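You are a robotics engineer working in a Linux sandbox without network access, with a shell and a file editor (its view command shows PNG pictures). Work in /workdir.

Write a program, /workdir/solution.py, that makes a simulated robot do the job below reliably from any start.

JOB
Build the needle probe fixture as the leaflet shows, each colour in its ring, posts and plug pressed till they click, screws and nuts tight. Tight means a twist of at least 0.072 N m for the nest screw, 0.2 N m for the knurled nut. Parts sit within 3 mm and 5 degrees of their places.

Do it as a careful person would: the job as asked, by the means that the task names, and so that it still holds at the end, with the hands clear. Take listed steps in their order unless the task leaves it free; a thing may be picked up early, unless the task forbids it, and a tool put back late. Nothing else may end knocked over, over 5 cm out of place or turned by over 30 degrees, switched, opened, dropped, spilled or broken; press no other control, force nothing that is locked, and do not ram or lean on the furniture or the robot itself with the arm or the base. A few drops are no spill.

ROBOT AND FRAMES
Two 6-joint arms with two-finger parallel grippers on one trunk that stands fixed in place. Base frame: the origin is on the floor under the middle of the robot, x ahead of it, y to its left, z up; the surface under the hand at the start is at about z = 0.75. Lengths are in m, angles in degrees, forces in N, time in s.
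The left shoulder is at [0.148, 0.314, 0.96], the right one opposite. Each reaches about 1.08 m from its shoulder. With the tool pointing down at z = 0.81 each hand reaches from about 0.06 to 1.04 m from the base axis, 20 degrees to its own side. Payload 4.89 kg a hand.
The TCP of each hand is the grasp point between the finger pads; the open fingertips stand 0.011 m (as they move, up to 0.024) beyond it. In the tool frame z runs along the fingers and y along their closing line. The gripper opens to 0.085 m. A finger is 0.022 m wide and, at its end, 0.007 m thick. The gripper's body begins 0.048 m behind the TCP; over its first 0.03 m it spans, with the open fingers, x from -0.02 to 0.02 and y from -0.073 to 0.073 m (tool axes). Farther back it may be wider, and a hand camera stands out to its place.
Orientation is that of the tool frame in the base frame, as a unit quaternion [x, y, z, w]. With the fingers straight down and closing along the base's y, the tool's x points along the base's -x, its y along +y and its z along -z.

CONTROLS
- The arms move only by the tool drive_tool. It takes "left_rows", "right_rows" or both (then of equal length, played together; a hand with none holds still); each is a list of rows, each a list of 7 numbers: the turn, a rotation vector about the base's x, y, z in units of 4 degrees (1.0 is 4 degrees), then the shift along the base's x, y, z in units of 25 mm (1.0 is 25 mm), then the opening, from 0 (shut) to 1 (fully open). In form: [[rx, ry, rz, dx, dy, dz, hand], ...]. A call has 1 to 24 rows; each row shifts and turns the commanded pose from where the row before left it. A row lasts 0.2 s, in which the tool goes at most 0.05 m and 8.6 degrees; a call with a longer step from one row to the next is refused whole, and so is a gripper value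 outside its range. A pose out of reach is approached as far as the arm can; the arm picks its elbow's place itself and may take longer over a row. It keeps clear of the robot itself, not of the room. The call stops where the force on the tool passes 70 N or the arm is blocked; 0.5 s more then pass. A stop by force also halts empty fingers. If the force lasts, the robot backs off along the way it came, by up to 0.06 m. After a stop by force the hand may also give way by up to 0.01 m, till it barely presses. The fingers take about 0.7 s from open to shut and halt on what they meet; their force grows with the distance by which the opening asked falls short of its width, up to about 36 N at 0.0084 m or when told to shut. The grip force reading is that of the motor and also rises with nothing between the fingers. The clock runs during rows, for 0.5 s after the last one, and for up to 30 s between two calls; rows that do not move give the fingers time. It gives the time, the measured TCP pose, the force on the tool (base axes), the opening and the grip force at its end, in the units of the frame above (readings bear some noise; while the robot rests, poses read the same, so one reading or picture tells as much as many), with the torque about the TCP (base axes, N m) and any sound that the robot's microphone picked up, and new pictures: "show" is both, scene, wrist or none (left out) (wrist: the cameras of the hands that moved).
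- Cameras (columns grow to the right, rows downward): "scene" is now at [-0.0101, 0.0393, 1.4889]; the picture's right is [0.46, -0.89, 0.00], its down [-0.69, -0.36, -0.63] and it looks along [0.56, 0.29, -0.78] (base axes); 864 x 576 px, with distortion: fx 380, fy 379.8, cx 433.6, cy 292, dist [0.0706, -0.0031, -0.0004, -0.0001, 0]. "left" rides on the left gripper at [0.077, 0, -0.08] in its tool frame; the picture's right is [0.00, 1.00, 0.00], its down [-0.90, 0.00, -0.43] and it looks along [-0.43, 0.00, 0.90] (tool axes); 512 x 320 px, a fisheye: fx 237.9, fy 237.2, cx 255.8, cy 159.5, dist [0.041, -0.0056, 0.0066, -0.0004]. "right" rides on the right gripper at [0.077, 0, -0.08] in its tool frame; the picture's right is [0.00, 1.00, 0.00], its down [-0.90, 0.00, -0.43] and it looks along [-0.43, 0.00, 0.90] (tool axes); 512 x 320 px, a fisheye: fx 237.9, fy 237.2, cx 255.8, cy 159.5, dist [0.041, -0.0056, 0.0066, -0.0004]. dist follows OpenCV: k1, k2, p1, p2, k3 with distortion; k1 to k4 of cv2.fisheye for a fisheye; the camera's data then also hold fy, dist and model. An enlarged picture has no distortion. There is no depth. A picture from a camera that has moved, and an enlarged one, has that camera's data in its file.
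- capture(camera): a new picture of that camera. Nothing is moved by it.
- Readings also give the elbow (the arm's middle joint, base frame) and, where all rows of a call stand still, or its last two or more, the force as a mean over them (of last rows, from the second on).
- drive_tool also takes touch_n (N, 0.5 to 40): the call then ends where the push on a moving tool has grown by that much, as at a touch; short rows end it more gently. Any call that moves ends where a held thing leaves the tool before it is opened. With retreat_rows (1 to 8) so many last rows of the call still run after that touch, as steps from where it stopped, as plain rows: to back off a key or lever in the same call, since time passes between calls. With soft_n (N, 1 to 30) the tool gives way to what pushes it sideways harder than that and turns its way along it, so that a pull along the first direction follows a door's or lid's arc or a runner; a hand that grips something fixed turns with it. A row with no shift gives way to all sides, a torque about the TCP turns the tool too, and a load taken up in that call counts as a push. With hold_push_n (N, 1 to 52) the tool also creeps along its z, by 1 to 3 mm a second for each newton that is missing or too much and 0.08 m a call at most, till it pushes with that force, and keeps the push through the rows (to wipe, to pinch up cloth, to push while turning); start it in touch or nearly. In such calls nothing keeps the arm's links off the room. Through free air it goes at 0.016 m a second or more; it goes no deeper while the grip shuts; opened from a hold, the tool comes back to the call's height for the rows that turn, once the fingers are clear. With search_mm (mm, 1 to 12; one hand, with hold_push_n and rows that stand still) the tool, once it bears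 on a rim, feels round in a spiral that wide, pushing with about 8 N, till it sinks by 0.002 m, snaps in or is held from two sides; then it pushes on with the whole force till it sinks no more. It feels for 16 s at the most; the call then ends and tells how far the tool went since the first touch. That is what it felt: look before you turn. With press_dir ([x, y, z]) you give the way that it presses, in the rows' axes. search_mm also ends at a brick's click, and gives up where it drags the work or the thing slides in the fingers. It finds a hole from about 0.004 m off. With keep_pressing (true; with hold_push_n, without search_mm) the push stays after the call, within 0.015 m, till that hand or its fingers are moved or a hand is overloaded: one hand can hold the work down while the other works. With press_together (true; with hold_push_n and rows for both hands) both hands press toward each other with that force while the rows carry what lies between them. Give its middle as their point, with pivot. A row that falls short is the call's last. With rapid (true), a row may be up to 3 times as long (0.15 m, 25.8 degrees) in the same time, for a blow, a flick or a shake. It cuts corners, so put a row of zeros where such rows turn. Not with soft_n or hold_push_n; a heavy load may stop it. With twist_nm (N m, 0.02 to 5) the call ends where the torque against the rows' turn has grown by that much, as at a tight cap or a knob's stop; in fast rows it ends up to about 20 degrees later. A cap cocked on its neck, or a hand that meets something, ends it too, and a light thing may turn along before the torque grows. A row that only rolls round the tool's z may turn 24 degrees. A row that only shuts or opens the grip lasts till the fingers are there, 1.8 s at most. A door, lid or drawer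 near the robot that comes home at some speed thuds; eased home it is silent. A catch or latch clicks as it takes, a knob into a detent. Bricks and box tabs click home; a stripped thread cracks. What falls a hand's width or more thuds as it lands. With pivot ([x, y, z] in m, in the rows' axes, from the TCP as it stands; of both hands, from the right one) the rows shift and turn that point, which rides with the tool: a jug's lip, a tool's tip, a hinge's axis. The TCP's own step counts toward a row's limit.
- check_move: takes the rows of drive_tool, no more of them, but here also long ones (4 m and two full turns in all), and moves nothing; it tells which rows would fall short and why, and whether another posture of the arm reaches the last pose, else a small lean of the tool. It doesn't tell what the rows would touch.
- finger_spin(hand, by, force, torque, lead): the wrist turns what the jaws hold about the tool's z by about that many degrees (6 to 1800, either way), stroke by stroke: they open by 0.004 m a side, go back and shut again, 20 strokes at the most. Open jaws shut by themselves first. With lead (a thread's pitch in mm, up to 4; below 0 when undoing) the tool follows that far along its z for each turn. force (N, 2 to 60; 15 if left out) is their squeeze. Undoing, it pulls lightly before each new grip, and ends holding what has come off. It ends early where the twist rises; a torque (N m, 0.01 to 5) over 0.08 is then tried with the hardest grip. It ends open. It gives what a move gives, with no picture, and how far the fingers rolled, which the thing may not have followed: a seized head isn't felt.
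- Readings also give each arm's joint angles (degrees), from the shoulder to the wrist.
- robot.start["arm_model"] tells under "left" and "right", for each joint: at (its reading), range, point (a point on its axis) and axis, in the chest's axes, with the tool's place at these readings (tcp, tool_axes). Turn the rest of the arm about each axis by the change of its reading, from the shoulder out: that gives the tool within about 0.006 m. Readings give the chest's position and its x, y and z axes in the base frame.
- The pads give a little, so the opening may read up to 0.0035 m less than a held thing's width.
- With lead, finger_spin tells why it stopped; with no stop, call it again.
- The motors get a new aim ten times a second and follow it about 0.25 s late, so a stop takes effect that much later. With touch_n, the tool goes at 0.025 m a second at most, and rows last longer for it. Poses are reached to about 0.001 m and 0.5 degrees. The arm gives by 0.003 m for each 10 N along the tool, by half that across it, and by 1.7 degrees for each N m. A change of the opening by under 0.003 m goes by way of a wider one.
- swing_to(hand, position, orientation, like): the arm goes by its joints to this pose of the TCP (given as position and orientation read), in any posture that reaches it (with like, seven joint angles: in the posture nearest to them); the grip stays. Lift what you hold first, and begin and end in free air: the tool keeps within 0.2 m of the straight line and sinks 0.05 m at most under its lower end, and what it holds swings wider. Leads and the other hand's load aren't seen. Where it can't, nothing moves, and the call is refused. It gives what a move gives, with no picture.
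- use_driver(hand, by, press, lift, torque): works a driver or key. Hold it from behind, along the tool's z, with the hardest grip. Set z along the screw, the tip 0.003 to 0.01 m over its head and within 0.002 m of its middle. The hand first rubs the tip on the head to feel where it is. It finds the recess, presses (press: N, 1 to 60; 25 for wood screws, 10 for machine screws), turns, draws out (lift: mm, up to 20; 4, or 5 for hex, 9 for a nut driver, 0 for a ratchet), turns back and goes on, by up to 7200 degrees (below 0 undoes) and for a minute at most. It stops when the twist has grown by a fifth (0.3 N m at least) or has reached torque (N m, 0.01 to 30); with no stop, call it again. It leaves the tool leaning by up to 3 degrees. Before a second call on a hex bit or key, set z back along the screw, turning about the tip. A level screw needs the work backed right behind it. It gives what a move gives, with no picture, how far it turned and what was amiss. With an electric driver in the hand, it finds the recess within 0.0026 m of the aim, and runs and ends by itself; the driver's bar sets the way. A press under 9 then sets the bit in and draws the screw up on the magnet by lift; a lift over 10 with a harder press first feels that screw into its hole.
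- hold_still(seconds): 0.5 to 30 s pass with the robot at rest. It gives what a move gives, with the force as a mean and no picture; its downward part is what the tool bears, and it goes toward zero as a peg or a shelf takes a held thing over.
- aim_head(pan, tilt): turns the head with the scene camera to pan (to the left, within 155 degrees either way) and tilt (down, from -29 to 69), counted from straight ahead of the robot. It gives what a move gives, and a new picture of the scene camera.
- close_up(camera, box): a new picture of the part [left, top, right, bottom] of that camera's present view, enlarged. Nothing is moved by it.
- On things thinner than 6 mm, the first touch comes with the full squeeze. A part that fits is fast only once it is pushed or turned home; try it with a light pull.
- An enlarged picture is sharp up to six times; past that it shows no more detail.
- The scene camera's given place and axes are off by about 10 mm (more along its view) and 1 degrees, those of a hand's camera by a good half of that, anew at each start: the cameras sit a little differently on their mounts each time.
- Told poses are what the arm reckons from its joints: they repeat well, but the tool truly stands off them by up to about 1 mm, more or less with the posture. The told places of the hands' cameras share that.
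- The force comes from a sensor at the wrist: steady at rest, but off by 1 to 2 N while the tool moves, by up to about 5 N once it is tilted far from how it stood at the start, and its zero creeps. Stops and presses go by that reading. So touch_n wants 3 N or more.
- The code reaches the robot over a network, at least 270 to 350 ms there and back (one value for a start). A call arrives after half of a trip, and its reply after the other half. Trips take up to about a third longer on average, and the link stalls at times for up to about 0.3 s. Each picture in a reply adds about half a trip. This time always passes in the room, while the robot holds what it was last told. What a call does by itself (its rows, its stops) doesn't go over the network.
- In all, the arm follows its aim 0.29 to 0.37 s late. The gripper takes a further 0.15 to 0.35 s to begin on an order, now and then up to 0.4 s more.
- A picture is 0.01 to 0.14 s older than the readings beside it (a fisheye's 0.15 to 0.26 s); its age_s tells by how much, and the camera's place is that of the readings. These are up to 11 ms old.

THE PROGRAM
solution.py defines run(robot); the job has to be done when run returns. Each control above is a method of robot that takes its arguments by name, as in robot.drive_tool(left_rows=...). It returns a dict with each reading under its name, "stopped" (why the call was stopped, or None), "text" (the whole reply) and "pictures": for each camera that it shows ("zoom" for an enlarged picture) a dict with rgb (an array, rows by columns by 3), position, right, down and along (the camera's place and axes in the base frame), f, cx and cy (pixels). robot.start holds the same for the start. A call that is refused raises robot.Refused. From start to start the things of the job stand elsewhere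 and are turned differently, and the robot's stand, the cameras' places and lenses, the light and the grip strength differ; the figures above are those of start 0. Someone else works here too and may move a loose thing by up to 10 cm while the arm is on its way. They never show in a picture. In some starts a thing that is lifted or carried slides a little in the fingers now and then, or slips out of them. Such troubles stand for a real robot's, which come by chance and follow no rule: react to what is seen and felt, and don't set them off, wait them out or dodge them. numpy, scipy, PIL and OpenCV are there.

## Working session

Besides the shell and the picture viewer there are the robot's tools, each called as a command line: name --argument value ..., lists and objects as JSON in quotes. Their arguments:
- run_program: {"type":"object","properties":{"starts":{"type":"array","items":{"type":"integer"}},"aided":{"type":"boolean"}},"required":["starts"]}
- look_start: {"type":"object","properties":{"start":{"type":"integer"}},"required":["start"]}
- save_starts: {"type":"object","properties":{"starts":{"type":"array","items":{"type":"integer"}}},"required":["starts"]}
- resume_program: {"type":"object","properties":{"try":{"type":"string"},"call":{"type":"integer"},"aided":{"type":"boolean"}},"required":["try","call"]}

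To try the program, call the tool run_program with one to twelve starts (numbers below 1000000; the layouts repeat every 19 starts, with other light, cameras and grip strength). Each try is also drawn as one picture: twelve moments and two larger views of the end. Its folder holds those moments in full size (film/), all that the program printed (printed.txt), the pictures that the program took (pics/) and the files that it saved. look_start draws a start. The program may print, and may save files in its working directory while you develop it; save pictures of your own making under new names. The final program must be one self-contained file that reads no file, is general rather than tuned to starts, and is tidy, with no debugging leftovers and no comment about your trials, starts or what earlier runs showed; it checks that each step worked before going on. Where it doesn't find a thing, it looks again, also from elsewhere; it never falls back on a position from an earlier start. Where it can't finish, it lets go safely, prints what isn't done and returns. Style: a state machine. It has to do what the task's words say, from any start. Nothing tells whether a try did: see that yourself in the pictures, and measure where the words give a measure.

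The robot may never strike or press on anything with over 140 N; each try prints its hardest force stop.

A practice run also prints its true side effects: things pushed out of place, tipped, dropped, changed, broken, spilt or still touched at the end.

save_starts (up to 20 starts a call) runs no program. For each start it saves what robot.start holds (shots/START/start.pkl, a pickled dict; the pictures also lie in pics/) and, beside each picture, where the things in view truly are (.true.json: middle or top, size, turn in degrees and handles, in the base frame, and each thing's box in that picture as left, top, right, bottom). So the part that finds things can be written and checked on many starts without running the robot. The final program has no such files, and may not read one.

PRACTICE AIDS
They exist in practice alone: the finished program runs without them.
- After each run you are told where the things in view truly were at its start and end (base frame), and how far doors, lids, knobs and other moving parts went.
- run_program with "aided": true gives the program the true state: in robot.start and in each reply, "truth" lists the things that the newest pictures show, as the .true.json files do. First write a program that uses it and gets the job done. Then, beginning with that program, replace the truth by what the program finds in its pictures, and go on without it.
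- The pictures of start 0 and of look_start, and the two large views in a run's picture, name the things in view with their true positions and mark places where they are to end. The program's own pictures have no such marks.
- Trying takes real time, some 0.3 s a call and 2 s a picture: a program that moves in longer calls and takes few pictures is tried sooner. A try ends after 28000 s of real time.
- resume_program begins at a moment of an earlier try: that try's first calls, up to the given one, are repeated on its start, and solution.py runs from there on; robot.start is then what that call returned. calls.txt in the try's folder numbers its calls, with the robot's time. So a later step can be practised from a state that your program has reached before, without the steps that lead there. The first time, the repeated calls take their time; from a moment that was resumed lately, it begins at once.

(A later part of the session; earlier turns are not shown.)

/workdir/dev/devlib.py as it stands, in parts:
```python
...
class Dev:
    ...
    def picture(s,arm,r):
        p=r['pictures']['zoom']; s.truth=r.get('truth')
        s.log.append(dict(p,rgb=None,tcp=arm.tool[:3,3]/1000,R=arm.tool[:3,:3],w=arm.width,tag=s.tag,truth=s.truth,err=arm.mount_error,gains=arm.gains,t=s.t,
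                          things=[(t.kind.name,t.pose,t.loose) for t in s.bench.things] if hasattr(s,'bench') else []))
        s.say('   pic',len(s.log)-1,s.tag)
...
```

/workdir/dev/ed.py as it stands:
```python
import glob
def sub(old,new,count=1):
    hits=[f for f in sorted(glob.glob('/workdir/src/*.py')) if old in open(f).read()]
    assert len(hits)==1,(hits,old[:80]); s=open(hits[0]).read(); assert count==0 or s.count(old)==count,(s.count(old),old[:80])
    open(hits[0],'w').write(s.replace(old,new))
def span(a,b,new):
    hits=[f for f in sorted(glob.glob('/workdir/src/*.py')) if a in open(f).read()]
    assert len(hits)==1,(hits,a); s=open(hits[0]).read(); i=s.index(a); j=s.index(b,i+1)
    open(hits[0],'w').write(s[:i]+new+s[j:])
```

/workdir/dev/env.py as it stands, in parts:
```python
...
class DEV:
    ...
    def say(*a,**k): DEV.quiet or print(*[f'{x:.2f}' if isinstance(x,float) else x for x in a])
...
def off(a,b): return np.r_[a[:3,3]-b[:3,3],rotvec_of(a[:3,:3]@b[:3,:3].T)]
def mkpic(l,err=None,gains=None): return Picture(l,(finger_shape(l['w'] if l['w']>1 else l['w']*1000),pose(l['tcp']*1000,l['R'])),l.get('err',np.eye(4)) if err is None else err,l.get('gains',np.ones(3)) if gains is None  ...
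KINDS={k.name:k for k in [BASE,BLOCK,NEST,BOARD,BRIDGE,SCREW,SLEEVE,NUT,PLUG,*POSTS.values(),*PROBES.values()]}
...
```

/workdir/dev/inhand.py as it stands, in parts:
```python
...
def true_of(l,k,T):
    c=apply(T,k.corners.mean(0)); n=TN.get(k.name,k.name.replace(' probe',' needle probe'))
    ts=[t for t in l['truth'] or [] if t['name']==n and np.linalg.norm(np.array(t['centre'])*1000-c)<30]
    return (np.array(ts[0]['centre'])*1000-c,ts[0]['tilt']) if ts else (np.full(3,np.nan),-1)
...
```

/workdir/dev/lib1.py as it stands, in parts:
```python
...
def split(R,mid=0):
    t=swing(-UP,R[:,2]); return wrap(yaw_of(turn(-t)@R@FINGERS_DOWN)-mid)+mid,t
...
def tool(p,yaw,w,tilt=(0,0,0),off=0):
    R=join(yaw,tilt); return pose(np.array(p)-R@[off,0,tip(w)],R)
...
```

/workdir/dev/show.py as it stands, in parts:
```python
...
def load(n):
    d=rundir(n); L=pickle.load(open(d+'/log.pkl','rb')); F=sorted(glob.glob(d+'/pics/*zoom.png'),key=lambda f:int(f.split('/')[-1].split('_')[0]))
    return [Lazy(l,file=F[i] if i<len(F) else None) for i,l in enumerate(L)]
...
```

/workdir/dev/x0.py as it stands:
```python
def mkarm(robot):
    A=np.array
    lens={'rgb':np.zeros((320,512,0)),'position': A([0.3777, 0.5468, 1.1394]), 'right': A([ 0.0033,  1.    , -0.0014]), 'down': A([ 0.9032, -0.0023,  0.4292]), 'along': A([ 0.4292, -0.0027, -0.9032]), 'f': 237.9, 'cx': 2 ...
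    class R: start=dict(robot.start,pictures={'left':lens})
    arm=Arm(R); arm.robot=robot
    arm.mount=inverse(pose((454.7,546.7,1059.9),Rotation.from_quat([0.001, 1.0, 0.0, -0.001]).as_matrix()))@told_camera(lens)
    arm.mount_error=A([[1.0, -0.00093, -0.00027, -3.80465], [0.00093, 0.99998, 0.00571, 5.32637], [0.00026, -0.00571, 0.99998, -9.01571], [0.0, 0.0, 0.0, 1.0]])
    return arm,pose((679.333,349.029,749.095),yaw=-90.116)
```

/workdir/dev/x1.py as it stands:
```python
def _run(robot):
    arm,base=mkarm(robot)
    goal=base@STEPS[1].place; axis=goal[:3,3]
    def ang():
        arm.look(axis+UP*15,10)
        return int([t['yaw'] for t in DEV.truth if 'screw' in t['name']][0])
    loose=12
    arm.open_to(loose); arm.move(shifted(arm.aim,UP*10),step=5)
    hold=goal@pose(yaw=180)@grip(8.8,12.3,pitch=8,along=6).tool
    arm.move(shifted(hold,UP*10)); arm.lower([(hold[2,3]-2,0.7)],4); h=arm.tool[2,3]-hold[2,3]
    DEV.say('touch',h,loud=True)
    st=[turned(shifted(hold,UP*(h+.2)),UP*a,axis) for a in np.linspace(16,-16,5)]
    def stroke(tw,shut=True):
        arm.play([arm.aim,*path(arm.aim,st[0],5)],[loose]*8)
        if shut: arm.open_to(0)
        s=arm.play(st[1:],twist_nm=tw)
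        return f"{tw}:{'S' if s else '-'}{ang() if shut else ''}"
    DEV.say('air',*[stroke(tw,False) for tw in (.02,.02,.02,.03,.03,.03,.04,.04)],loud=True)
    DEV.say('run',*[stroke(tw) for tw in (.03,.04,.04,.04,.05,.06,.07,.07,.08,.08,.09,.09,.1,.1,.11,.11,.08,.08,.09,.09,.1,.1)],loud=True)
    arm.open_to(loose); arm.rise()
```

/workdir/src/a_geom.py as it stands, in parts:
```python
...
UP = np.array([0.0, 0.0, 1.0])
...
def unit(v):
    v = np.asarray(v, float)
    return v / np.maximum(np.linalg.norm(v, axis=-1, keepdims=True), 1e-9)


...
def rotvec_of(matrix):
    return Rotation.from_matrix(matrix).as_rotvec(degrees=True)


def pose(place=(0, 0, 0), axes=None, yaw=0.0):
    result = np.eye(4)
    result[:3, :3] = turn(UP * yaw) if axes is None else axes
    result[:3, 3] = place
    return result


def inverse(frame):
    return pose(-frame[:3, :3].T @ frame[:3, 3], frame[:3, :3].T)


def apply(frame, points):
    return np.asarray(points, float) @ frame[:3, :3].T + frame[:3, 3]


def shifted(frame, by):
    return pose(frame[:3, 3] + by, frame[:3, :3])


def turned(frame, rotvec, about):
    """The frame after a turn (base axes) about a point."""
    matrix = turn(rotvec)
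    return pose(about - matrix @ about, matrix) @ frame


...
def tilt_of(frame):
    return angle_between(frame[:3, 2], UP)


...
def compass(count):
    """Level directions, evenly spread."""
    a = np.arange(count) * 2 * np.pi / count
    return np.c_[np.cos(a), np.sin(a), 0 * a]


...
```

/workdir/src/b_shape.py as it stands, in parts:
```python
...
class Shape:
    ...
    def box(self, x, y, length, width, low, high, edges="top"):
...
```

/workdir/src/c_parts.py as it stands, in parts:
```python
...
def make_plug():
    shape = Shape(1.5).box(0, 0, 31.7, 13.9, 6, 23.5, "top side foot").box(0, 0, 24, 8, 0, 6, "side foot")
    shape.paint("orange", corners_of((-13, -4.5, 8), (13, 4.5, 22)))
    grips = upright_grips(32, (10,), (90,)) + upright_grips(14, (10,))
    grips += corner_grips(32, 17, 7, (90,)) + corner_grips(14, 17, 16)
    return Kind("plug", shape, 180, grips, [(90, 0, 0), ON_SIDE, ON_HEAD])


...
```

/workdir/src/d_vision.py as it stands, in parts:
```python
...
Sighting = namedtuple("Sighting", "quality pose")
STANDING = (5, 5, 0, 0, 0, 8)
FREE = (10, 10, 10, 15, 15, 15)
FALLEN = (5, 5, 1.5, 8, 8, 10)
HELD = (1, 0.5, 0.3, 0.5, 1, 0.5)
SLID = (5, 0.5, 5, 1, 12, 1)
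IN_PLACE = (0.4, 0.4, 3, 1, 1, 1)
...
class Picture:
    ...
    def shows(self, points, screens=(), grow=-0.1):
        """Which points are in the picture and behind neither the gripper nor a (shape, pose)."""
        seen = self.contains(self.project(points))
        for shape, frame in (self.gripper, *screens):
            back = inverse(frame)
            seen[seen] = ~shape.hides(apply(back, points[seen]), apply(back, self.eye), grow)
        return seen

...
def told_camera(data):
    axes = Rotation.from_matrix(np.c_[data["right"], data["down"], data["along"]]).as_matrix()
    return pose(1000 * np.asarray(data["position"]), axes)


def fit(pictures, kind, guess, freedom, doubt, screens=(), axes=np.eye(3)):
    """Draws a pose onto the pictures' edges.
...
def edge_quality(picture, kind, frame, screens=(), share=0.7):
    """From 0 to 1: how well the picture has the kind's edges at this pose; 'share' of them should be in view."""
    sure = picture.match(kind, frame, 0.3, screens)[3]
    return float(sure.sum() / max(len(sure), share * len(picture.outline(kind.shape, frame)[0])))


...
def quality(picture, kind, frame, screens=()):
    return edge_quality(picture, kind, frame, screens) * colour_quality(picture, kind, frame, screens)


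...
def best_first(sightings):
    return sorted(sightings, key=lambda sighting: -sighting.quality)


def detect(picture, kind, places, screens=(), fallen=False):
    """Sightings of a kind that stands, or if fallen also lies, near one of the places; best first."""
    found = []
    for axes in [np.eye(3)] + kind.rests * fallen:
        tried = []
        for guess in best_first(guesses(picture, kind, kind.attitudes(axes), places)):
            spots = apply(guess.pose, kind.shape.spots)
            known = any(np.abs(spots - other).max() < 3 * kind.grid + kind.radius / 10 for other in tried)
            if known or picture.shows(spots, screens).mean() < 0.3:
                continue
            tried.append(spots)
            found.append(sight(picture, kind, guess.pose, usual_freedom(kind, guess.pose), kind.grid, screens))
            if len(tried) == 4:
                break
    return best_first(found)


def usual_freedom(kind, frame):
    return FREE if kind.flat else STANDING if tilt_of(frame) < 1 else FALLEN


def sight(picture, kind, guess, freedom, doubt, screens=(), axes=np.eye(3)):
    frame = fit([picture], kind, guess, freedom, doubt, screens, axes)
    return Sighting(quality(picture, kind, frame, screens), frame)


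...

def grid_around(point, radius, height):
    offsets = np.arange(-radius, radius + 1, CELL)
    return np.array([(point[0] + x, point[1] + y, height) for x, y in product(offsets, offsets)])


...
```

View /tmp/a.png

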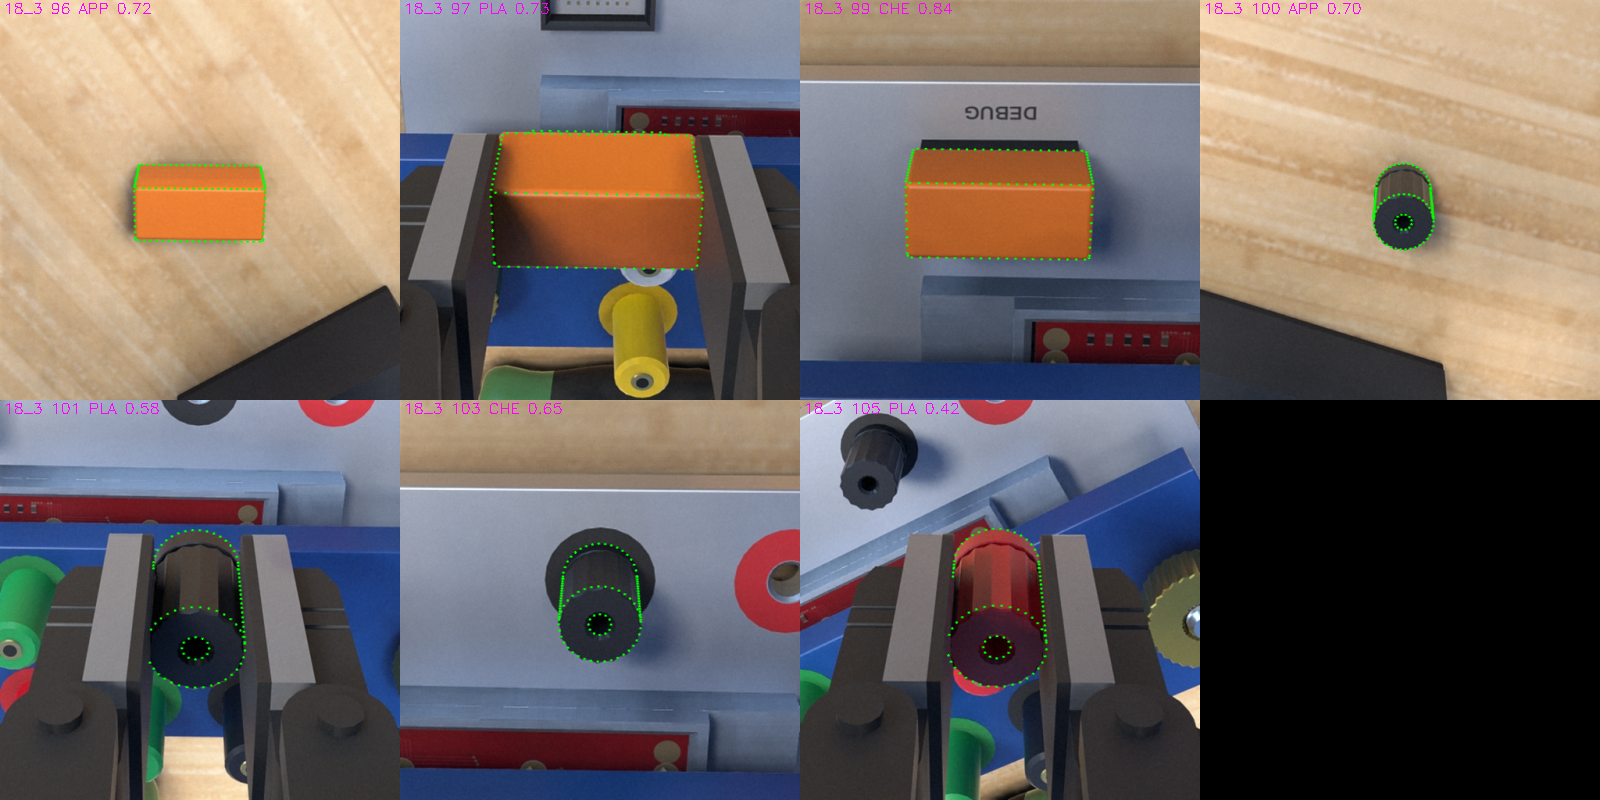

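```bash
cd /workdir/dev; awk '/PLACE 17 plug/{g=1} g' ../runs/018_start3/trace.txt | grep -v -E ' pic |  base ' | sed 's/(left hand): the force on the tool changed by as much as was asked; the commanded pose[^.]*\././' | cut -c1-200 | head -80; grep -h ' seat ' ../runs/018_*/trace.txt | awk '{n=$3; if(NF>4)n=$4; a[n]=a[n]" "$NF}END{for(k in a)print k,a[k]}'
```

```text
1596 PLACE 17 plug
1599      . [625.3 298.7 874.8] y-0 l0 w31.9 g37.2 F[-0.9, -0.9, 0.0] M[0.1, -0.14, 0.01] 
1599     steady 0.60 slid 0.73 [-1.5  0.1  3.8 -0.3  0.4  0.3]
1599   in hand plug 0.73 [-1.5  0.1  3.8 -0.3  0.4  0.3]
1602      . [625.1 298.7 878.9] y-0 l0 w31.9 g36.9 F[-0.9, 0.4, -0.2] M[-0.08, -0.15, 0.0] 
1603      . [623.6 299.6 879.2] y-0 l1 w31.9 g36.6 F[-0.4, 0.1, 0.0] M[-0.04, -0.07, 0.01] 
1609      . [625.1 299.8 800.8] y-0 l1 w31.9 g37.2 F[2.5, 1.3, -1.0] M[-0.03, -0.24, 0.01] stopped in row 17 (left hand): the force on the tool changed by as much as was asked; the commanded pose now 
1609   seat plug 0.68
1612      . [625.1 299.9 797.1] y-0 l1 w31.9 g36.0 F[-1.2, -0.6, 18.9] M[-0.04, -0.08, 0.01] heard: snap
1612   press True -3.02
1615      . [625.1 299.9 797.2] y-0 l1 w36.7 g0.1 F[-0.4, 0.5, 0.1] M[-0.09, -0.06, 0.01] 
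1616      . [623.4 299.5 867.3] y-0 l1 w36.7 g0.1 F[-0.9, -0.7, 0.3] M[0.06, -0.13, 0.0] 
1616 CHECK 17 plug
1618      . [623.5 299.8 867. ] y-0 l1 w85.3 g0.0 F[-0.9, -0.5, 0.6] M[0.04, -0.14, 0.0] 
1618   check plug 0.84 [ 0.4  0.1 -0.6  0.1 -1.5 -0.3]
1618   fitted plug True -0.64
1618 CHOOSE 17 plug
1618 APPROACH 18 black post
1618   plan 1.56 aside False tool [545.9 176.3 788.3] 15.00 [ 0. -0.  0.] goal -0.22 [ 0. -0.  0.]
1621      . [546.4 177.2 865.2] y15 l0 w85.3 g0.2 F[-0.4, 0.2, 0.6] M[-0.05, -0.06, -0.01] 
1621   seen 0.70 [-0.6 -0.   0.   0.   0.  -0. ]
1621 GRASP 18 black post
1624      . [544.8 175.  866.7] y0 l0 w85.3 g0.0 F[-0.2, -0.2, 0.5] M[0.01, -0.05, -0.01] 
1626      . [545.2 175.  866.8] y0 l0 w27.9 g0.1 F[-0.4, -0.1, 0.5] M[0.0, -0.07, 0.0] 
1630      . [544.9 175.4 788.9] y0 l0 w27.9 g0.0 F[-0.2, 0.5, 0.0] M[-0.1, -0.03, 0.0] 
1632      . [544.9 175.4 788.9] y0 l0 w14.5 g37.1 F[-0.2, 0.4, 0.3] M[-0.1, -0.03, -0.01] 
1634      . [544.7 175.6 880.5] y0 l0 w14.5 g36.7 F[-0.3, 0.7, 0.1] M[-0.12, -0.06, -0.01] 
1634 PLACE 18 black post
1637      . [626.1 375.3 880.1] y-0 l0 w14.5 g36.9 F[-0.9, -0.2, 0.4] M[0.01, -0.16, 0.0] 
1637     steady 0.58 slid 0.61 [-1.1 -0.3  2.5 -0.4  1.6  0.1]
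1637   in hand black post 0.58 [-0.2 -0.5  0.1 -0.2 -0.4 -0. ]
1640      . [625.5 376.1 880.3] y-0 l0 w14.5 g37.1 F[-1.6, -0.1, 0.7] M[0.0, -0.25, 0.0] 
1646      . [625.6 375.7 799.8] y-0 l0 w14.5 g36.6 F[-1.2, 0.0, -0.3] M[-0.08, -0.09, 0.0] stopped in row 16 (left hand): the force on the tool changed by as much as was asked; the commanded pose now 
1646   seat black post 6.45
1650      . [625.  375.7 793.7] y-0 l0 w14.5 g37.1 F[-1.3, -0.1, 1.0] M[-0.1, -0.11, 0.02] heard: snap stopped in row 16 (left hand): the force on the tool changed by as much as was asked; the command
1650   press True 0.35
1651      . [625.7 375.9 793.1] y-0 l1 w19.1 g0.1 F[-0.1, -0.7, 0.6] M[0.06, -0.03, 0.0] 
1653      . [625.3 376.1 866.3] y-0 l1 w19.1 g0.0 F[-0.2, -0.2, 0.1] M[0.02, -0.05, -0.01] 
1653 CHECK 18 black post
1655      . [625.3 376.  866.2] y-0 l1 w84.8 g0.1 F[-0.5, -0.2, 0.3] M[0.01, -0.09, -0.02] 
1655   check black post 0.65 [-0.1  0.1 -1.3 -0.   0.1  0. ]
1655   fitted black post True -1.33
1655 CHOOSE 18 black post
1655 APPROACH 19 red post
1655   plan 5.34 aside False tool [565.3 400.7 788.3] -0.00 [ 0. -0.  0.] goal -30.22 [ 0. -0.  0.]
1659      . [566.2 400.1 866.2] y-0 l0 w84.8 g0.0 F[-0.7, 0.0, 0.3] M[0.0, -0.12, 0.0] 
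1659   seen 0.73 [-0.2  0.3  0.   0.   0.   0. ]
1659 GRASP 19 red post
1663      . [564.4 401.5 866.2] y-0 l0 w84.8 g0.0 F[-0.5, 0.0, 0.5] M[-0.02, -0.1, -0.01] 
1665      . [564.5 401.5 866.2] y0 l0 w28.8 g0.1 F[-0.6, -0.5, 0.0] M[0.06, -0.11, -0.01] 
1669      . [564.7 401.6 789.3] y-0 l0 w28.8 g0.0 F[-0.5, 0.7, 0.2] M[-0.13, -0.09, 0.02] 
1671      . [564.7 401.6 789.2] y-0 l0 w14.5 g37.3 F[-0.8, 0.2, 0.2] M[-0.06, -0.14, 0.01] 
1674      . [564.1 401.4 880.6] y0 l0 w14.5 g37.0 F[-0.4, -0.9, 0.0] M[0.1, -0.08, -0.01] 
1674 PLACE 19 red post
1676      . [626.  411.1 880.5] y-30 l0 w14.5 g36.5 F[-1.2, -0.4, 0.1] M[0.04, -0.19, -0.01] 
1676     steady 0.42 slid 0.44 [-0.9 -0.3  3.  -0.2  1.5  0. ]
1676   in hand red post 0.42 [ 0.3 -0.4  0.1 -0.  -0.4 -0. ]
1679      . [626.9 411.7 880.4] y-30 l0 w14.5 g36.3 F[-0.8, -0.3, -0.3] M[0.02, -0.12, -0.01] 
1684      . [626.4 411.7 800.5] y-30 l0 w14.5 g37.0 F[-0.9, 0.0, 0.8] M[0.04, -0.05, -0.01] stopped in row 14 (left hand): the force on the tool changed by as much as was asked; the commanded pose now
1684   seat red post 7.13
1686      . [626.4 411.6 880.3] y-30 l0 w14.5 g37.0 F[-0.8, 0.3, 0.4] M[-0.05, -0.14, -0.01] 
1686     steady 0.50 slid 0.46 [-1.4 -0.   2.8 -0.1  2.2  0. ]
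1686   in hand red post 0.50 [-0.3 -0.1  0.  -0.2  0.  -0. ]
1690      . [626.3 411.5 880.1] y-30 l1 w14.5 g37.2 F[-0.2, -0.2, 1.0] M[0.01, -0.04, -0.01] 
1695      . [626.3 411.8 800.5] y-30 l1 w14.5 g36.7 F[-1.6, 0.3, 1.0] M[-0.02, -0.12, 0.0] stopped in row 16 (left hand): the force on the tool changed by as much as was asked; the commanded pose now 
1695   seat red post 7.09
1697      . [626.4 411.7 880. ] y-30 l1 w14.5 g36.4 F[-1.1, 0.4, -0.4] M[-0.09, -0.18, -0.02] 
1697     steady 0.45 slid 0.46 [-1.  -0.   2.4 -0.1  1.9 -0. ]
1697   in hand red post 0.45 [-0.1 -0.1  0.  -0.1 -0.  -0. ]
1700      . [627.6 411.3 880.8] y-30 l0 w14.5 g37.1 F[-0.6, 0.4, 0.2] M[-0.08, -0.1, -0.02] 
1705      . [627.1 411.9 801.3] y-30 l0 w14.5 g36.8 F[-2.0, -0.6, 0.9] M[0.1, -0.18, 0.0] stopped in row 14 (left hand): the force on the tool changed by as much as was asked; the commanded pose now l
1705   seat red post 7.85
1708      . [627.3 411.8 880.6] y-30 l1 w14.5 g36.7 F[-1.3, 0.8, 0.1] M[-0.13, -0.2, 0.0] 
1708     steady 0.49 slid 0.46 [ -5.7  -0.    1.4  -0.  -23.9  -0. ]
1708   in hand red post 0.49 [-0.4  0.1  0.  -0.1 -0.  -0. ]
1711      . [626.7 413.5 880.9] y-30 l1 w14.5 g36.9 F[-0.6, -0.1, 0.5] M[-0.02, -0.1, 0.01] 
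1716      . [626.2 412.9 800.6] y-30 l1 w14.5 g36.8 F[-1.0, -1.0, 0.6] M[-0.05, -0.11, -0.01] stopped in row 15 (left hand): the force on the tool changed by as much as was asked; the commanded pose n
1716   seat red post 7.13
1718      . [626.1 413.  880.3] y-30 l1 w14.5 g37.2 F[-0.5, -0.1, 0.1] M[-0.01, -0.08, -0.01] 
1718     steady 0.48 slid 0.48 [-1.4  0.4  3.8  0.3  2.7 -0. ]
nut  -0.00 0.37 0.85 0.75 0.48 0.79
board  3.10 2.27 2.90 4.61 1.02 0.74 0.78 0.40
probe  11.24 10.88 9.66 10.12 10.99 10.06 10.87 9.60 0.57 -1.15 -0.39 -1.58 10.17 1.77 -3.41 -3.64 1.61 1.36 -3.32 -3.16 15.16 -2.38 12.52 12.48 13.33 1.78 11.63 11.97 11.99 1.34 4.50 2.93 1.64 16.66 3.39 3.66 3.09 3.68 12.54 2.56 2.57 3.71 1.94 12.28 15.95 15.52 -2.07 25.56 11.66 35.71
bridge  1.16 0.81 0.70 0.05
nest  0.70 0.23 0.14 -0.00
plug  0.68
post  0.20 6.45 7.13 7.09 7.85 7.13 0.68
screw  0.19 0.11 0.39 0.74 0.05 -0.08 0.99 0.32
sleeve  -1.96 9.02 -1.83 38.25 31.54 39.40 -0.43 -0.09 -0.79 0.09 0.74 -0.75 -0.60
```

```bash
cd /workdir/dev; cat > e1.py <<'EOF'
from ed import *
sub('box(0, 0, 31.7, 13.9, 6, 23.5, "top side foot").box(0, 0, 24, 8, 0, 6, "side foot")','box(0, 0, 31.6, 13.4, 5.8, 23.1, "top side foot").box(0, 0, 23.5, 7.2, 0, 5.8, "side foot")')
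span('def usual_freedom','def grid_around','''def sight(picture, kind, guess, freedom, doubt, screens):
    frame = fit([picture], kind, guess, freedom, doubt, screens)
    return Sighting(quality(picture, kind, frame, screens), frame)


def confirm(pictures, kind, sighting, screens):
    """A sighting as judged from all of the pictures that should show it; it counts less if only one does."""
    spots = apply(sighting.pose, kind.shape.spots)
    witnesses = [picture for picture in pictures if picture.shows(spots, screens).mean() > 0.6]
    if len(witnesses) < 2:
        return sighting._replace(quality=0.75 * sighting.quality)
    frames = [fit(witnesses, kind, sighting.pose, freedom, 2, screens) for freedom in (STANDING, FREE)]
    level, free = (Sighting(np.mean([quality(picture, kind, frame, screens) for picture in witnesses]), frame)
                   for frame in frames)
    return level if tilt_of(level.pose) < 1 and level.quality > free.quality - 0.05 else free


def recognise(picture, kind, frame, screens):
    """The best sighting of a thing that should be about where it was."""
    freedom = FREE if kind.flat else STANDING
    return best_first(sight(picture, kind, shifted(frame, offset), freedom, 1.2 * kind.grid, screens)
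                      for offset in (np.zeros(3), *(2.5 * compass(6))))[0]


def find_in_hand(picture, kind, expected, tool):
    """The best sighting of a held part, which may have sunk or swung between the pads."""
    across, pads = tool[:3, 1], apply(tool, (0, 0, 18))
    axes = np.c_[unit(np.cross(across, UP)), across, UP]

    def best(freedom, angles, shifts):
        starts = (shifted(turned(expected, across * angle, pads), axes @ (x, 0, z))
                  for angle, (x, z) in product(angles, shifts))
        frames = (fit([picture], kind, start, freedom, 1.6, axes=axes) for start in starts)
        return best_first(Sighting(edge_quality(picture, kind, frame), frame) for frame in frames)[0]

    found = [best(STEADY, [0], [(0, 0)]),
             best(SUNK, [0], [(0, -z) for z in (2, 5, 8, 11)]),
             best(SWUNG, (0, -12, 12, -24, 24), ((0, 0), (0, -4), (0, -8), (-4, -2), (4, -2)))]
    DEV.say('    held', *[x for s in found for x in (s.quality, off(inverse(tool) @ s.pose, inverse(tool) @ expected)[[0, 1, 2, 4]])])  #dev
    return found[np.argmax([sighting.quality for sighting in found] - np.array([0, 0.03, 0.09]))]


''')
sub('''            found.append(sight(picture, kind, guess.pose, usual_freedom(kind, guess.pose), kind.grid, screens))''',
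'''            freedom = FREE if kind.flat else STANDING if tilt_of(guess.pose) < 1 else FALLEN
            found.append(sight(picture, kind, guess.pose, freedom, kind.grid, screens))''')
sub('''HELD = (1, 0.5, 0.3, 0.5, 1, 0.5)
SLID = (5, 0.5, 5, 1, 12, 1)''','''STEADY = (1, 0.5, 0.15, 0.5, 1, 0.5)
SUNK = (0.15, 0.5, 5, 0.5, 1, 0.5)
SWUNG = (4, 0.5, 5, 1, 12, 1)''')
EOF
python3 e1.py; sed -i 's/usual_freedom(k,l\[.guess.\])/STANDING/; s/HELD/STEADY/' tune.py
cat > ih2.py <<'EOF'
from env import *
from inhand import true_of
np.set_printoptions(precision=1)
for r in sys.argv[1].split(','):
    L=load(r)
    for i,l in enumerate(L):
        if l['tag'][:3]=='PLA' and L[i-1]['tag'][:3]=='APP' and l['file'] and (len(sys.argv)<3 or sys.argv[2] in l['kind']):
            k=KINDS[l['kind']]; p=mkpic(l); tool=pose(l['tcp']*1000,l['R']); g=l['guess']
            print(r,i,k.name,end=''); s=find_in_hand(p,k,g,tool)
            if np.abs(off(s.pose,g)).max()>1.5: print('      ->',off(s.pose,g), true_of(l,k,s.pose))
EOF
python3 ih2.py 18_3,18_7,18_11,18_18
```

```text
18_3 13 bridge18_3 15 nest18_3 19 screw18_3 24 screw      -> [-0.4 -1.6  0.  -0.   0.1 -0. ] (array([0.4, 0.8, 0.6]), 1)
18_3 29 board18_3 33 sleeve18_3 37 sleeve18_3 41 bridge18_3 46 nut18_3 52 nut18_3 57 black probe18_3 65 green probe18_3 69 red probe18_3 73 yellow probe18_3 77 red probe18_3 83 yellow probe18_3 89 green probe18_3 93 white probe18_3 97 plug18_3 101 black post18_3 105 red post18_7 13 nest18_7 17 screw18_7 22 screw18_7 27 board18_7 31 sleeve18_7 36 sleeve18_7 40 bridge18_7 46 bridge18_7 53 bridge18_7 59 bridge18_7 63 nut18_7 68 nut18_7 75 black probe18_7 81 green probe18_7 87 red probe18_7 97 yellow probe      -> [-0.1  1.8  0.   0.6  0.   0. ] (array([ 1. , -0.3,  1.4]), 1)
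18_7 107 red probe18_7 115 yellow probe18_7 128 yellow probe18_7 138 green probe18_7 148 white probe18_7 150 white probe18_7 152 white probe18_7 159 white probe18_7 161 white probe18_7 165 white probe18_11 13 nest18_11 17 screw18_11 22 screw18_11 28 board18_11 40 sleeve18_11 53 sleeve18_11 57 sleeve18_11 61 bridge      -> [ 0.2 -1.9  0.6  0.1  0.  -0.2] (array([-0.5,  0.5, -0.4]), 0)
18_11 65 nut18_11 70 nut18_11 75 black probe18_11 102 black post18_18 13 nest18_18 17 screw18_18 22 screw18_18 27 board18_18 31 sleeve
```

```bash
cd /workdir/dev; sed -i 's/^np.set_printoptions(precision=1)$/np.set_printoptions(precision=1); DEV.quiet=False/' ih2.py; python3 ih2.py 18_3,18_7,18_11,18_18 | tr -s ' '
```

```text
18_3 13 bridge held 0.76 [ 0.4 -0. -0.6 -0.5] 0.77 [ 0.4 -0. -0.7 -0.5] 0.79 [ 0.9 -0. -1.2 -0.3]
18_3 15 nest held 0.73 [-0.7 0.7 -0.2 -0.3] 0.73 [-0.5 0.7 -0.4 -0.2] 0.73 [-0.6 0.7 -0.2 -0.2]
18_3 19 screw held 0.68 [ 0.6 0.4 -0.1 0.2] 0.68 [0.2 0.4 0.5 0.1] 0.68 [ 0.6 0.4 -0.1 0.5]
18_3 24 screw held 0.68 [-1.5 -0.4 0.4 -0. ] 0.28 [ 1.2 -0.2 4.5 0. ] 0.71 [-1.3 -0.6 0. -0. ]
 -> [-0.4 -1.6 0. -0. 0.1 -0. ] (array([0.4, 0.8, 0.6]), 1)
18_3 29 board held 0.64 [ 0.7 -0.1 0.2 -0.4] 0.63 [ 0.4 -0. 0.5 -0.3] 0.64 [ 0.6 -0.1 0.3 -0.4]
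18_3 33 sleeve held 0.77 [0.5 0. 0. 0.1] 0.75 [ 0.2 -0. 0.7 0.4] 0.77 [ 0.5 0. -0.1 -0.2]
18_3 37 sleeve held 0.73 [-0.1 -0.3 0. -0. ] 0.73 [-0. -0.3 -0.1 -0.1] 0.74 [-0.3 -0.3 0.4 0.2]
18_3 41 bridge held 0.84 [-0.2 -0.4 0.3 -0. ] 0.84 [-0.3 -0.3 0.4 -0. ] 0.84 [-0.3 -0.4 0.4 -0. ]
18_3 46 nut held 0.46 [ 1.3 -0.2 0. 0.2] 0.46 [-0. -0.1 1.9 -0.3] 0.49 [ 0.7 -0.1 1. -0. ]
18_3 52 nut held 0.49 [ 0.6 -0.3 0. -0. ] 0.48 [ 0. -0.3 0.8 -0.1] 0.50 [ 1. -0.3 -0.2 1.6]
18_3 57 black probe held 0.66 [-1. -0.7 -0. -0.1] 0.64 [-0.4 -0.7 -1.4 -0.5] 0.65 [-1.3 -0.8 0.6 0.1]
18_3 65 green probe held 0.69 [-0. 0. -0. 0.2] 0.69 [ 0.1 0. -0.3 0.1] 0.69 [ 0.1 0. -0.2 0.2]
18_3 69 red probe held 0.70 [-0.3 0.2 0. -0.2] 0.70 [-0.2 0.2 -0.1 -0.3] 0.71 [-0.6 0.3 0.6 -0.1]
18_3 73 yellow probe held 0.68 [-0.2 1.4 0. -0.4] 0.68 [-0.3 1.4 0.1 -0.3] 0.72 [-0.7 1.6 1. -0. ]
18_3 77 red probe held 0.68 [-0.3 -0.5 0. -0.4] 0.68 [-0.3 -0.5 -0.1 -0.4] 0.69 [-0.7 -0.6 0.9 -0.1]
18_3 83 yellow probe held 0.69 [-0.7 0.1 -0. -0.1] 0.69 [-0.3 0.1 -0.9 -0.3] 0.70 [-0.8 0.1 0.2 0. ]
18_3 89 green probe held 0.66 [-0.7 0.5 -0. -0.2] 0.66 [-0.3 0.5 -0.8 -0.4] 0.67 [-0.9 0.6 0.4 -0.1]
18_3 93 white probe held 0.67 [-0.9 -0.3 -0. -0.4] 0.65 [-0.5 -0.3 -0.9 -0.6] 0.67 [-1.2 -0.3 0.6 -0.2]
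18_3 97 plug held 0.77 [ 0.9 -0.4 0. 0.1] 0.69 [0.2 0. 1.2 0.7] 0.74 [-0.4 0.1 2.2 1.7]
18_3 101 black post held 0.59 [-0.1 -0.4 0. -0.3] 0.59 [-0.1 -0.4 0.1 -0.3] 0.62 [-0.9 -0.3 2. 1.4]
18_3 105 red post held 0.53 [ 0.4 -0.4 0. -0.4] 0.54 [-0. -0.3 0.8 -0. ] 0.58 [-0.7 -0.3 2.4 1.4]
18_7 13 nest held 0.82 [ 0.6 -0.2 0.6 0.1] 0.83 [ 0.5 -0.2 0.8 0. ] 0.83 [ 0.6 -0.2 0.8 0. ]
18_7 17 screw held 0.71 [-0.8 0.6 0.2 0.1] 0.71 [-0.2 0.6 -0.7 0.1] 0.72 [-1.1 0.5 0.7 0.1]
18_7 22 screw held 0.68 [ 0.9 0.1 -0.2 0. ] 0.67 [0.2 0. 0.8 0. ] 0.68 [-0.1 0. 1.3 0.2]
18_7 27 board held 0.66 [0.3 0.3 0. 0.4] 0.66 [0.2 0.3 0.1 0.6] 0.66 [0.2 0.3 0.1 0.8]
18_7 31 sleeve held 0.72 [ 0. 0.3 -0. 1. ] 0.73 [ 0.1 0.3 -0.3 0.3] 0.73 [ 0.4 0.3 -0.8 0.2]
18_7 36 sleeve held 0.71 [0.5 0.5 0. 0.6] 0.72 [0.3 0.5 0.4 1. ] 0.71 [0.4 0.4 0.4 1.2]
18_7 40 bridge held 0.82 [0.9 0.2 0.6 0. ] 0.83 [ 0.5 0.2 0.9 -0.1] 0.84 [ 0.7 0.2 0.8 -0.1]
18_7 46 bridge held 0.80 [0.5 0.4 0.2 0.3] 0.81 [0.5 0.3 0.2 0.3] 0.80 [0.5 0.4 0.2 0.3]
18_7 53 bridge held 0.84 [ 0.8 0.2 -0.5 0.1] 0.83 [ 0.8 0.2 -0.6 0.1] 0.84 [ 1. 0.2 -0.7 0.2]
18_7 59 bridge held 0.79 [0.9 0.5 0.8 0.2] 0.82 [ 0.2 0.4 1.4 -0. ] 0.82 [0.3 0.4 1.3 0. ]
18_7 63 nut held 0.47 [ 1.4 0.6 0. -0. ] 0.43 [-0.1 0.3 1.9 -0.4] 0.47 [ 1. 0.5 0.6 -0.3]
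18_7 68 nut held 0.46 [0.5 0.8 0. 0.1] 0.47 [-0. 0.7 0.7 -0.1] 0.48 [0.3 0.7 0.5 1.5]
18_7 75 black probe held 0.68 [-1. 0.1 0. -0.3] 0.64 [-0.6 0.1 -0.9 -0.7] 0.71 [-1.6 0. 1.2 0.2]
18_7 81 green probe held 0.67 [-0.3 0.3 -0. 0. ] 0.66 [-0.1 0.3 -0.3 -0.1] 0.68 [-0.5 0.3 0.6 0.3]
18_7 87 red probe held 0.66 [ 0.1 0.2 0. -0.4] 0.67 [-0.1 0.2 0.5 -0.1] 0.69 [-0.5 0.2 1.1 0. ]
18_7 97 yellow probe held 0.67 [-1.7 0.5 0. -0.5] 0.62 [-0.8 0.5 -1.5 -1. ] 0.68 [-2.3 0.5 1.1 -0.3]
 -> [-0.1 1.8 0. 0.6 0. 0. ] (array([ 1. , -0.3, 1.4]), 1)
18_7 107 red probe held 0.67 [-0.1 -0.3 -0. -0. ] 0.67 [-0.1 -0.3 -0.2 -0.1] 0.69 [-0.2 -0.4 0.2 0.1]
18_7 115 yellow probe held 0.66 [-1.3 0.7 -0. -0.2] 0.64 [-0.6 0.7 -1.5 -0.7] 0.66 [-1.4 0.7 -0.1 -0.3]
18_7 128 yellow probe held 0.60 [-0.8 -0.2 -0. -0.6] 0.59 [-0.6 -0.2 -0.4 -0.8] 0.67 [-1.4 -0.4 1. -0.3]
18_7 138 green probe held 0.64 [-0.8 0.3 -0. 0.2] 0.61 [-0.2 0.3 -1.2 -0.2] 0.65 [-1. 0.3 0.6 0.6]
18_7 148 white probe held 0.65 [ 0. 0.4 0. -0.4] 0.65 [-0.2 0.4 0.5 -0.2] 0.65 [-0.6 0.4 1.2 -0. ]
18_7 150 white probe held 0.68 [-0.6 0.7 0. -0.2] 0.67 [-0.3 0.7 -0.5 -0.4] 0.69 [-0.9 0.8 0.5 -0.1]
18_7 152 white probe held 0.54 [-0.8 -0.1 -0. -0.9] 0.54 [-0.7 -0.1 -0.2 -1. ] 0.67 [-1.6 -0.4 1.5 -0.5]
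18_7 159 white probe held 0.57 [ 0.6 -0.1 -0.4 -0.2] 0.60 [ 0.4 -0.1 0.1 0.2] 0.64 [ 1.9 -0.3 -1.2 2.6]
18_7 161 white probe held 0.62 [ 0. 0.5 -0.1 0.2] 0.62 [ 0.1 0.5 -0.2 0.3] 0.66 [ 1.4 0.5 -1.3 2.6]
18_7 165 white probe held 0.63 [-0.5 -0.4 0.2 0.4] 0.56 [-0.1 -0.4 -0.1 -0. ] 0.66 [-0.4 -0.7 0.2 1.3]
18_11 13 nest held 0.70 [0.8 0.2 0.3 0.8] 0.71 [0.5 0.2 0.6 0.6] 0.71 [0.7 0.2 0.5 0.7]
18_11 17 screw held 0.57 [ 0.7 -0.1 -0.2 0. ] 0.57 [ 0.2 -0. 0.7 -0. ] 0.58 [ 0.9 -0.2 -0.2 0.8]
18_11 22 screw held 0.72 [ 0.6 0.6 -0.2 0.1] 0.73 [0.2 0.6 0.6 0.1] 0.76 [0.4 0.7 0.3 0.4]
18_11 28 board held 0.64 [ 0.8 -0.5 0.3 0.8] 0.64 [ 0.5 -0.5 0.7 0.6] 0.64 [ 0.7 -0.5 0.5 0.7]
18_11 40 sleeve held 0.69 [ 0.1 0.2 -0. 0.3] 0.69 [ 0.1 0.2 -0.1 0.3] 0.69 [ 0.3 0.2 -0.4 0.1]
18_11 53 sleeve held 0.64 [-0.1 -0.3 -0. 0.3] 0.65 [ 0. -0.3 -0.2 0. ] 0.64 [-0.3 -0.3 0.7 1.3]
18_11 57 sleeve held 0.69 [ 1.2 -0.2 0. -0.7] 0.68 [ 0.3 -0.1 2. 0.9] 0.71 [ 0.9 -0.2 0.7 -0.4]
18_11 61 bridge held 0.80 [ 1.9 -0.2 -0.6 -0.1] 0.73 [ 1.3 -0.1 -0. -0.4] 0.81 [ 2. -0.2 -0.7 -0.1]
 -> [ 0.2 -1.9 0.6 0.1 0. -0.2] (array([-0.5, 0.5, -0.4]), 0)
18_11 65 nut held 0.50 [ 0.3 -0. -0. -0.1] 0.49 [-0. -0. 0.4 -0.2] 0.51 [ 0.7 -0.1 -0.4 0.4]
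18_11 70 nut held 0.49 [ 0.3 -0.4 0. -0. ] 0.47 [-0. -0.4 0.4 -0.1] 0.51 [ 1. -0.4 -0.7 0.7]
18_11 75 black probe held 0.64 [-0.6 -0.5 0. -0.3] 0.64 [-0.4 -0.5 -0.4 -0.5] 0.66 [-1.2 -0.5 1.5 0.2]
18_11 102 black post held 0.60 [-0.3 0.3 0. 0.1] 0.59 [-0.1 0.3 -0.5 -0.2] 0.63 [-5.7 0.2 4.7 -3.8]
18_18 13 nest held 0.74 [0.6 0. 0.8 0.4] 0.76 [0.3 0. 1.3 0.2] 0.76 [0.4 0. 1.2 0.2]
18_18 17 screw held 0.67 [ 0.4 0.2 -0.1 0.1] 0.67 [0.1 0.2 0.4 0.1] 0.68 [ 0.5 0.2 -0.2 0.4]
18_18 22 screw held 0.77 [-0. -0.6 0. -0. ] 0.77 [-0. -0.6 -0. 0. ] 0.78 [-0.4 -0.6 0.5 -0.2]
18_18 27 board held 0.61 [-0.2 -0.6 -0.1 -0.3] 0.61 [-0.1 -0.6 -0.2 -0.3] 0.62 [-0.1 -0.6 -0.2 -0.4]
18_18 31 sleeve held 0.67 [-0.1 -0.4 0. -0.2] 0.67 [-0.1 -0.4 0.1 -0.3] 0.72 [-0.5 -0.3 1.3 1.7]
```

```bash
cd /workdir/dev; cat > n1.py <<'EOF'
from env import *
for r in ['18_3','18_7','18_11']:
    L=load(r); M=[inverse(pose(l['tcp']*1000,l['R']))@told_camera(l) for l in L]
    m=pose(np.mean([x[:3,3] for x in M],0),Rotation.from_matrix([x[:3,:3] for x in M]).mean().as_matrix())
    T=[told_camera(l)@inverse(m) for l in L]
    D=np.array([off(t,pose(l['tcp']*1000,l['R'])) for t,l in zip(T,L)])
    print(r,'mount',m[:3,3],rotvec_of(m[:3,:3]),'std',D.std(0),'max',np.abs(D).max(0))
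    same=[off(T[i],T[i-1]) for i in range(1,len(L)) if np.allclose(L[i]['tcp'],L[i-1]['tcp'])]
    print('  same rest',np.std(same,0),np.abs(same).max(0))
    al=[(D[i][:2]@unit(L[i]['tcp'][:2]-L[i-1]['tcp'][:2])) for i in range(1,len(L)) if np.linalg.norm(L[i]['tcp'][:2]-L[i-1]['tcp'][:2])>.05]
    print('  along last move',np.mean(al),np.std(al))
s=pickle.load(open(glob.glob('/workdir/shots/3/start.pkl')[0],'rb'))
t=pose(1000*np.array(s['left_position']),Rotation.from_quat(s['left_orientation']).as_matrix()); m=inverse(t)@told_camera(s['pictures']['left']); print(m[:3,3],rotvec_of(m[:3,:3]))
print({k:v for k,v in L[20].items() if k not in('things','truth','rgb')}.keys())
EOF
python3 n1.py; ls ../runs/018_start3/pics | head -4; cat ../runs/018_start3/pics/$(ls ../runs/018_start3/pics | grep json | head -1) | head -c 900; grep -n "close_up" lib0.py lib1.py x0.py x1.py | head
```

```text
18_3 mount [ 77.35  -0.08 -79.35] [-19.92 -20.    88.46] std [0.2  0.29 0.18 0.05 0.06 0.05] max [0.83 1.02 0.55 0.13 0.2  0.14]
  same rest [0.04 0.03 0.07 0.01 0.   0.01] [0.11 0.12 0.21 0.01 0.01 0.02]
  along last move -0.06326705778479248 0.3039498512279561
18_7 mount [ 77.14   0.03 -79.54] [-20.07 -20.04  88.44] std [0.2  0.18 0.21 0.07 0.06 0.05] max [0.6  0.54 0.63 0.23 0.25 0.11]
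  same rest [0.11 0.06 0.1  0.01 0.01 0.01] [0.68 0.14 0.3  0.02 0.02 0.03]
  along last move -0.036373539170438764 0.19860166834272497
18_11 mount [ 77.06  -0.22 -79.25] [-20.01 -19.96  88.35] std [0.21 0.2  0.2  0.05 0.06 0.05] max [0.58 0.64 0.82 0.15 0.2  0.2 ]
  same rest [0.04 0.04 0.06 0.   0.01 0.01] [0.12 0.12 0.11 0.01 0.01 0.02]
  along last move -0.032230791998214915 0.233003634963255
[ 77.2  -0.3 -79.3] [-19.96 -20.    88.51]
dict_keys(['position', 'right', 'down', 'along', 'f', 'cx', 'cy', 'age_s', 'tcp', 'R', 'w', 'tag', 'err', 'gains', 't', 'kind', 'guess', 'pose', 'q', 'file'])
000_left.json
000_left.png
000_right.json
000_right.png
{"position": [0.2845, 0.4769, 1.1398], "right": [0.0023, 1.0, -0.0], "down": [0.9028, -0.002, 0.43], "along": [0.43, -0.001, -0.9028], "f": 237.9, "cx": 255.8, "cy": 159.5, "fy": 237.2, "dist": [0.041, -0.0056, 0.0066, -0.0004], "model": "fisheye", "age_s": 0.218}lib0.py:47:        r = s.robot.close_up(camera=s.side, box=[int(round(b)) for b in box]) if box is not None else s.robot.capture(camera=s.side)
lib1.py:47:        r = s.robot.close_up(camera=s.side, box=[int(round(b)) for b in box])
```

```bash
cd /workdir/dev; cat > ih3.py <<'EOF'
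from env import *
np.set_printoptions(precision=1); DEV.quiet=True
C=[(0,1.5,0),(0,3,0),(0,6,0),(0,10,0),(0,2,4),(0,2,-4),(0,4,9),(2,3,-9),(3,0,0)]
print(C)
for r,ii in [('18_3',(15,19,29,33,41,46,57,65,93,97,101,105)),('18_7',(17,31,63,87,148))]:
    L=load(r)
    for i in ii:
        l=L[i]; k=KINDS[l['kind']]; p=mkpic(l); tool=pose(l['tcp']*1000,l['R']); T=find_in_hand(p,k,l['guess'],tool).pose
        out=[]
        for x,z,a in C:
            g=shifted(turned(T,tool[:3,1]*a,apply(tool,(0,0,18))),UP*z+tool[:3,0]*x)
            d=off(find_in_hand(p,k,g,tool).pose,T); out.append(f'{np.hypot(*d[:2]):.1f}/{d[2]:.1f}/{np.linalg.norm(d[3:]):.0f}'.ljust(12))
        print(k.name.ljust(12),*out)
EOF
time python3 ih3.py
```

```text
[(0, 1.5, 0), (0, 3, 0), (0, 6, 0), (0, 10, 0), (0, 2, 4), (0, 2, -4), (0, 4, 9), (2, 3, -9), (3, 0, 0)]
nest         0.0/0.1/0    0.0/0.1/0    0.0/0.1/0    0.0/0.1/0    0.6/1.0/0    0.0/0.1/0    0.0/0.1/0    0.0/0.1/0    0.0/0.1/0   
screw        1.5/1.5/0    0.1/-0.0/0   0.1/-0.0/0   0.1/-0.0/0   0.2/-0.1/0   1.3/-0.3/4   0.4/0.2/1    0.3/-0.3/1   0.1/-0.1/1  
board        0.0/-0.1/0   0.0/-0.1/0   0.0/-0.1/0   0.0/-0.1/0   0.2/0.1/0    0.2/-0.2/0   0.0/-0.1/0   0.1/0.1/1    0.0/-0.0/0  
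sleeve       0.0/-0.0/0   0.0/-0.0/0   0.0/-0.0/0   0.0/-0.0/0   0.0/-0.0/0   0.0/-0.0/0   0.0/0.0/0    0.0/0.0/0    0.1/0.1/0   
bridge       0.1/0.2/0    0.0/-0.1/0   0.0/-0.1/0   0.0/-0.1/0   0.1/-0.1/0   0.0/-0.0/0   0.4/-0.4/0   0.0/-0.1/0   0.0/-0.1/0  
nut          0.0/-0.2/0   0.0/-0.2/0   0.0/-0.2/0   0.0/-0.2/0   0.6/-0.0/3   0.5/-0.8/0   0.7/-1.0/0   0.8/-1.1/0   0.2/0.0/0   
black probe  0.6/1.5/1    0.0/-0.0/0   0.0/-0.0/0   0.0/0.0/0    0.1/-0.2/0   0.0/0.0/0    0.0/0.0/0    0.0/-0.0/0   0.1/0.0/0   
green probe  0.7/1.5/0    1.3/2.9/1    0.0/0.0/0    0.0/0.0/0    0.3/0.7/0    0.3/0.7/0    0.4/1.0/0    0.4/0.8/0    0.1/0.1/0   
white probe  0.6/1.5/1    0.1/-0.0/0   0.1/-0.0/0   0.1/-0.0/0   0.4/-0.9/0   0.5/-1.0/0   0.3/-0.7/0   0.3/-0.6/0   0.0/0.0/0   
plug         0.9/1.5/0    0.0/-0.0/0   0.0/0.0/0    0.0/0.0/0    0.5/-1.0/1   0.9/1.9/2    0.4/-0.9/1   0.4/-0.9/2   0.1/0.1/0   
black post   0.1/-0.1/0   0.1/-0.1/0   0.1/-0.1/0   0.1/-0.0/0   0.6/-1.4/1   0.2/2.0/3    0.6/-1.7/2   0.5/-1.1/1   0.0/0.0/0   
red post     0.1/-0.1/0   0.1/-0.1/0   0.1/-0.0/0   0.1/-0.1/0   0.7/-1.7/1   0.3/2.0/3    0.8/-2.0/2   0.6/-1.5/1   0.0/0.0/0   
screw        1.7/1.4/0    0.0/0.0/0    0.0/0.0/0    0.0/0.0/0    3.5/2.2/4    1.3/-0.2/4   0.1/-0.0/0   0.1/0.1/0    0.6/-0.4/0  
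sleeve       0.8/1.4/1    0.1/0.1/0    0.1/0.1/0    0.1/0.1/0    0.2/0.2/0    0.8/2.0/3    0.2/0.2/0    0.2/0.2/0    0.1/0.1/0   
nut          0.0/-0.1/0   0.0/-0.1/0   0.0/-0.1/0   0.0/-0.1/0   2.1/2.1/4    0.6/-0.2/4   0.1/-0.1/0   0.2/0.1/1    0.2/0.0/0   
red probe    0.1/-0.0/0   0.1/-0.1/0   0.1/-0.1/0   0.1/-0.0/0   0.4/-0.7/0   0.6/-1.3/1   0.3/-0.6/0   0.4/-0.9/0   0.0/0.0/0   
white probe  0.6/1.5/1    0.1/-0.0/0   0.1/-0.0/0   0.1/-0.0/0   0.4/-0.8/0   0.4/-0.8/0   0.5/-0.9/0   0.3/-0.6/0   0.0/0.0/0   
real	1m50.143s
user	1m50.144s
sys	0m0.168s
```

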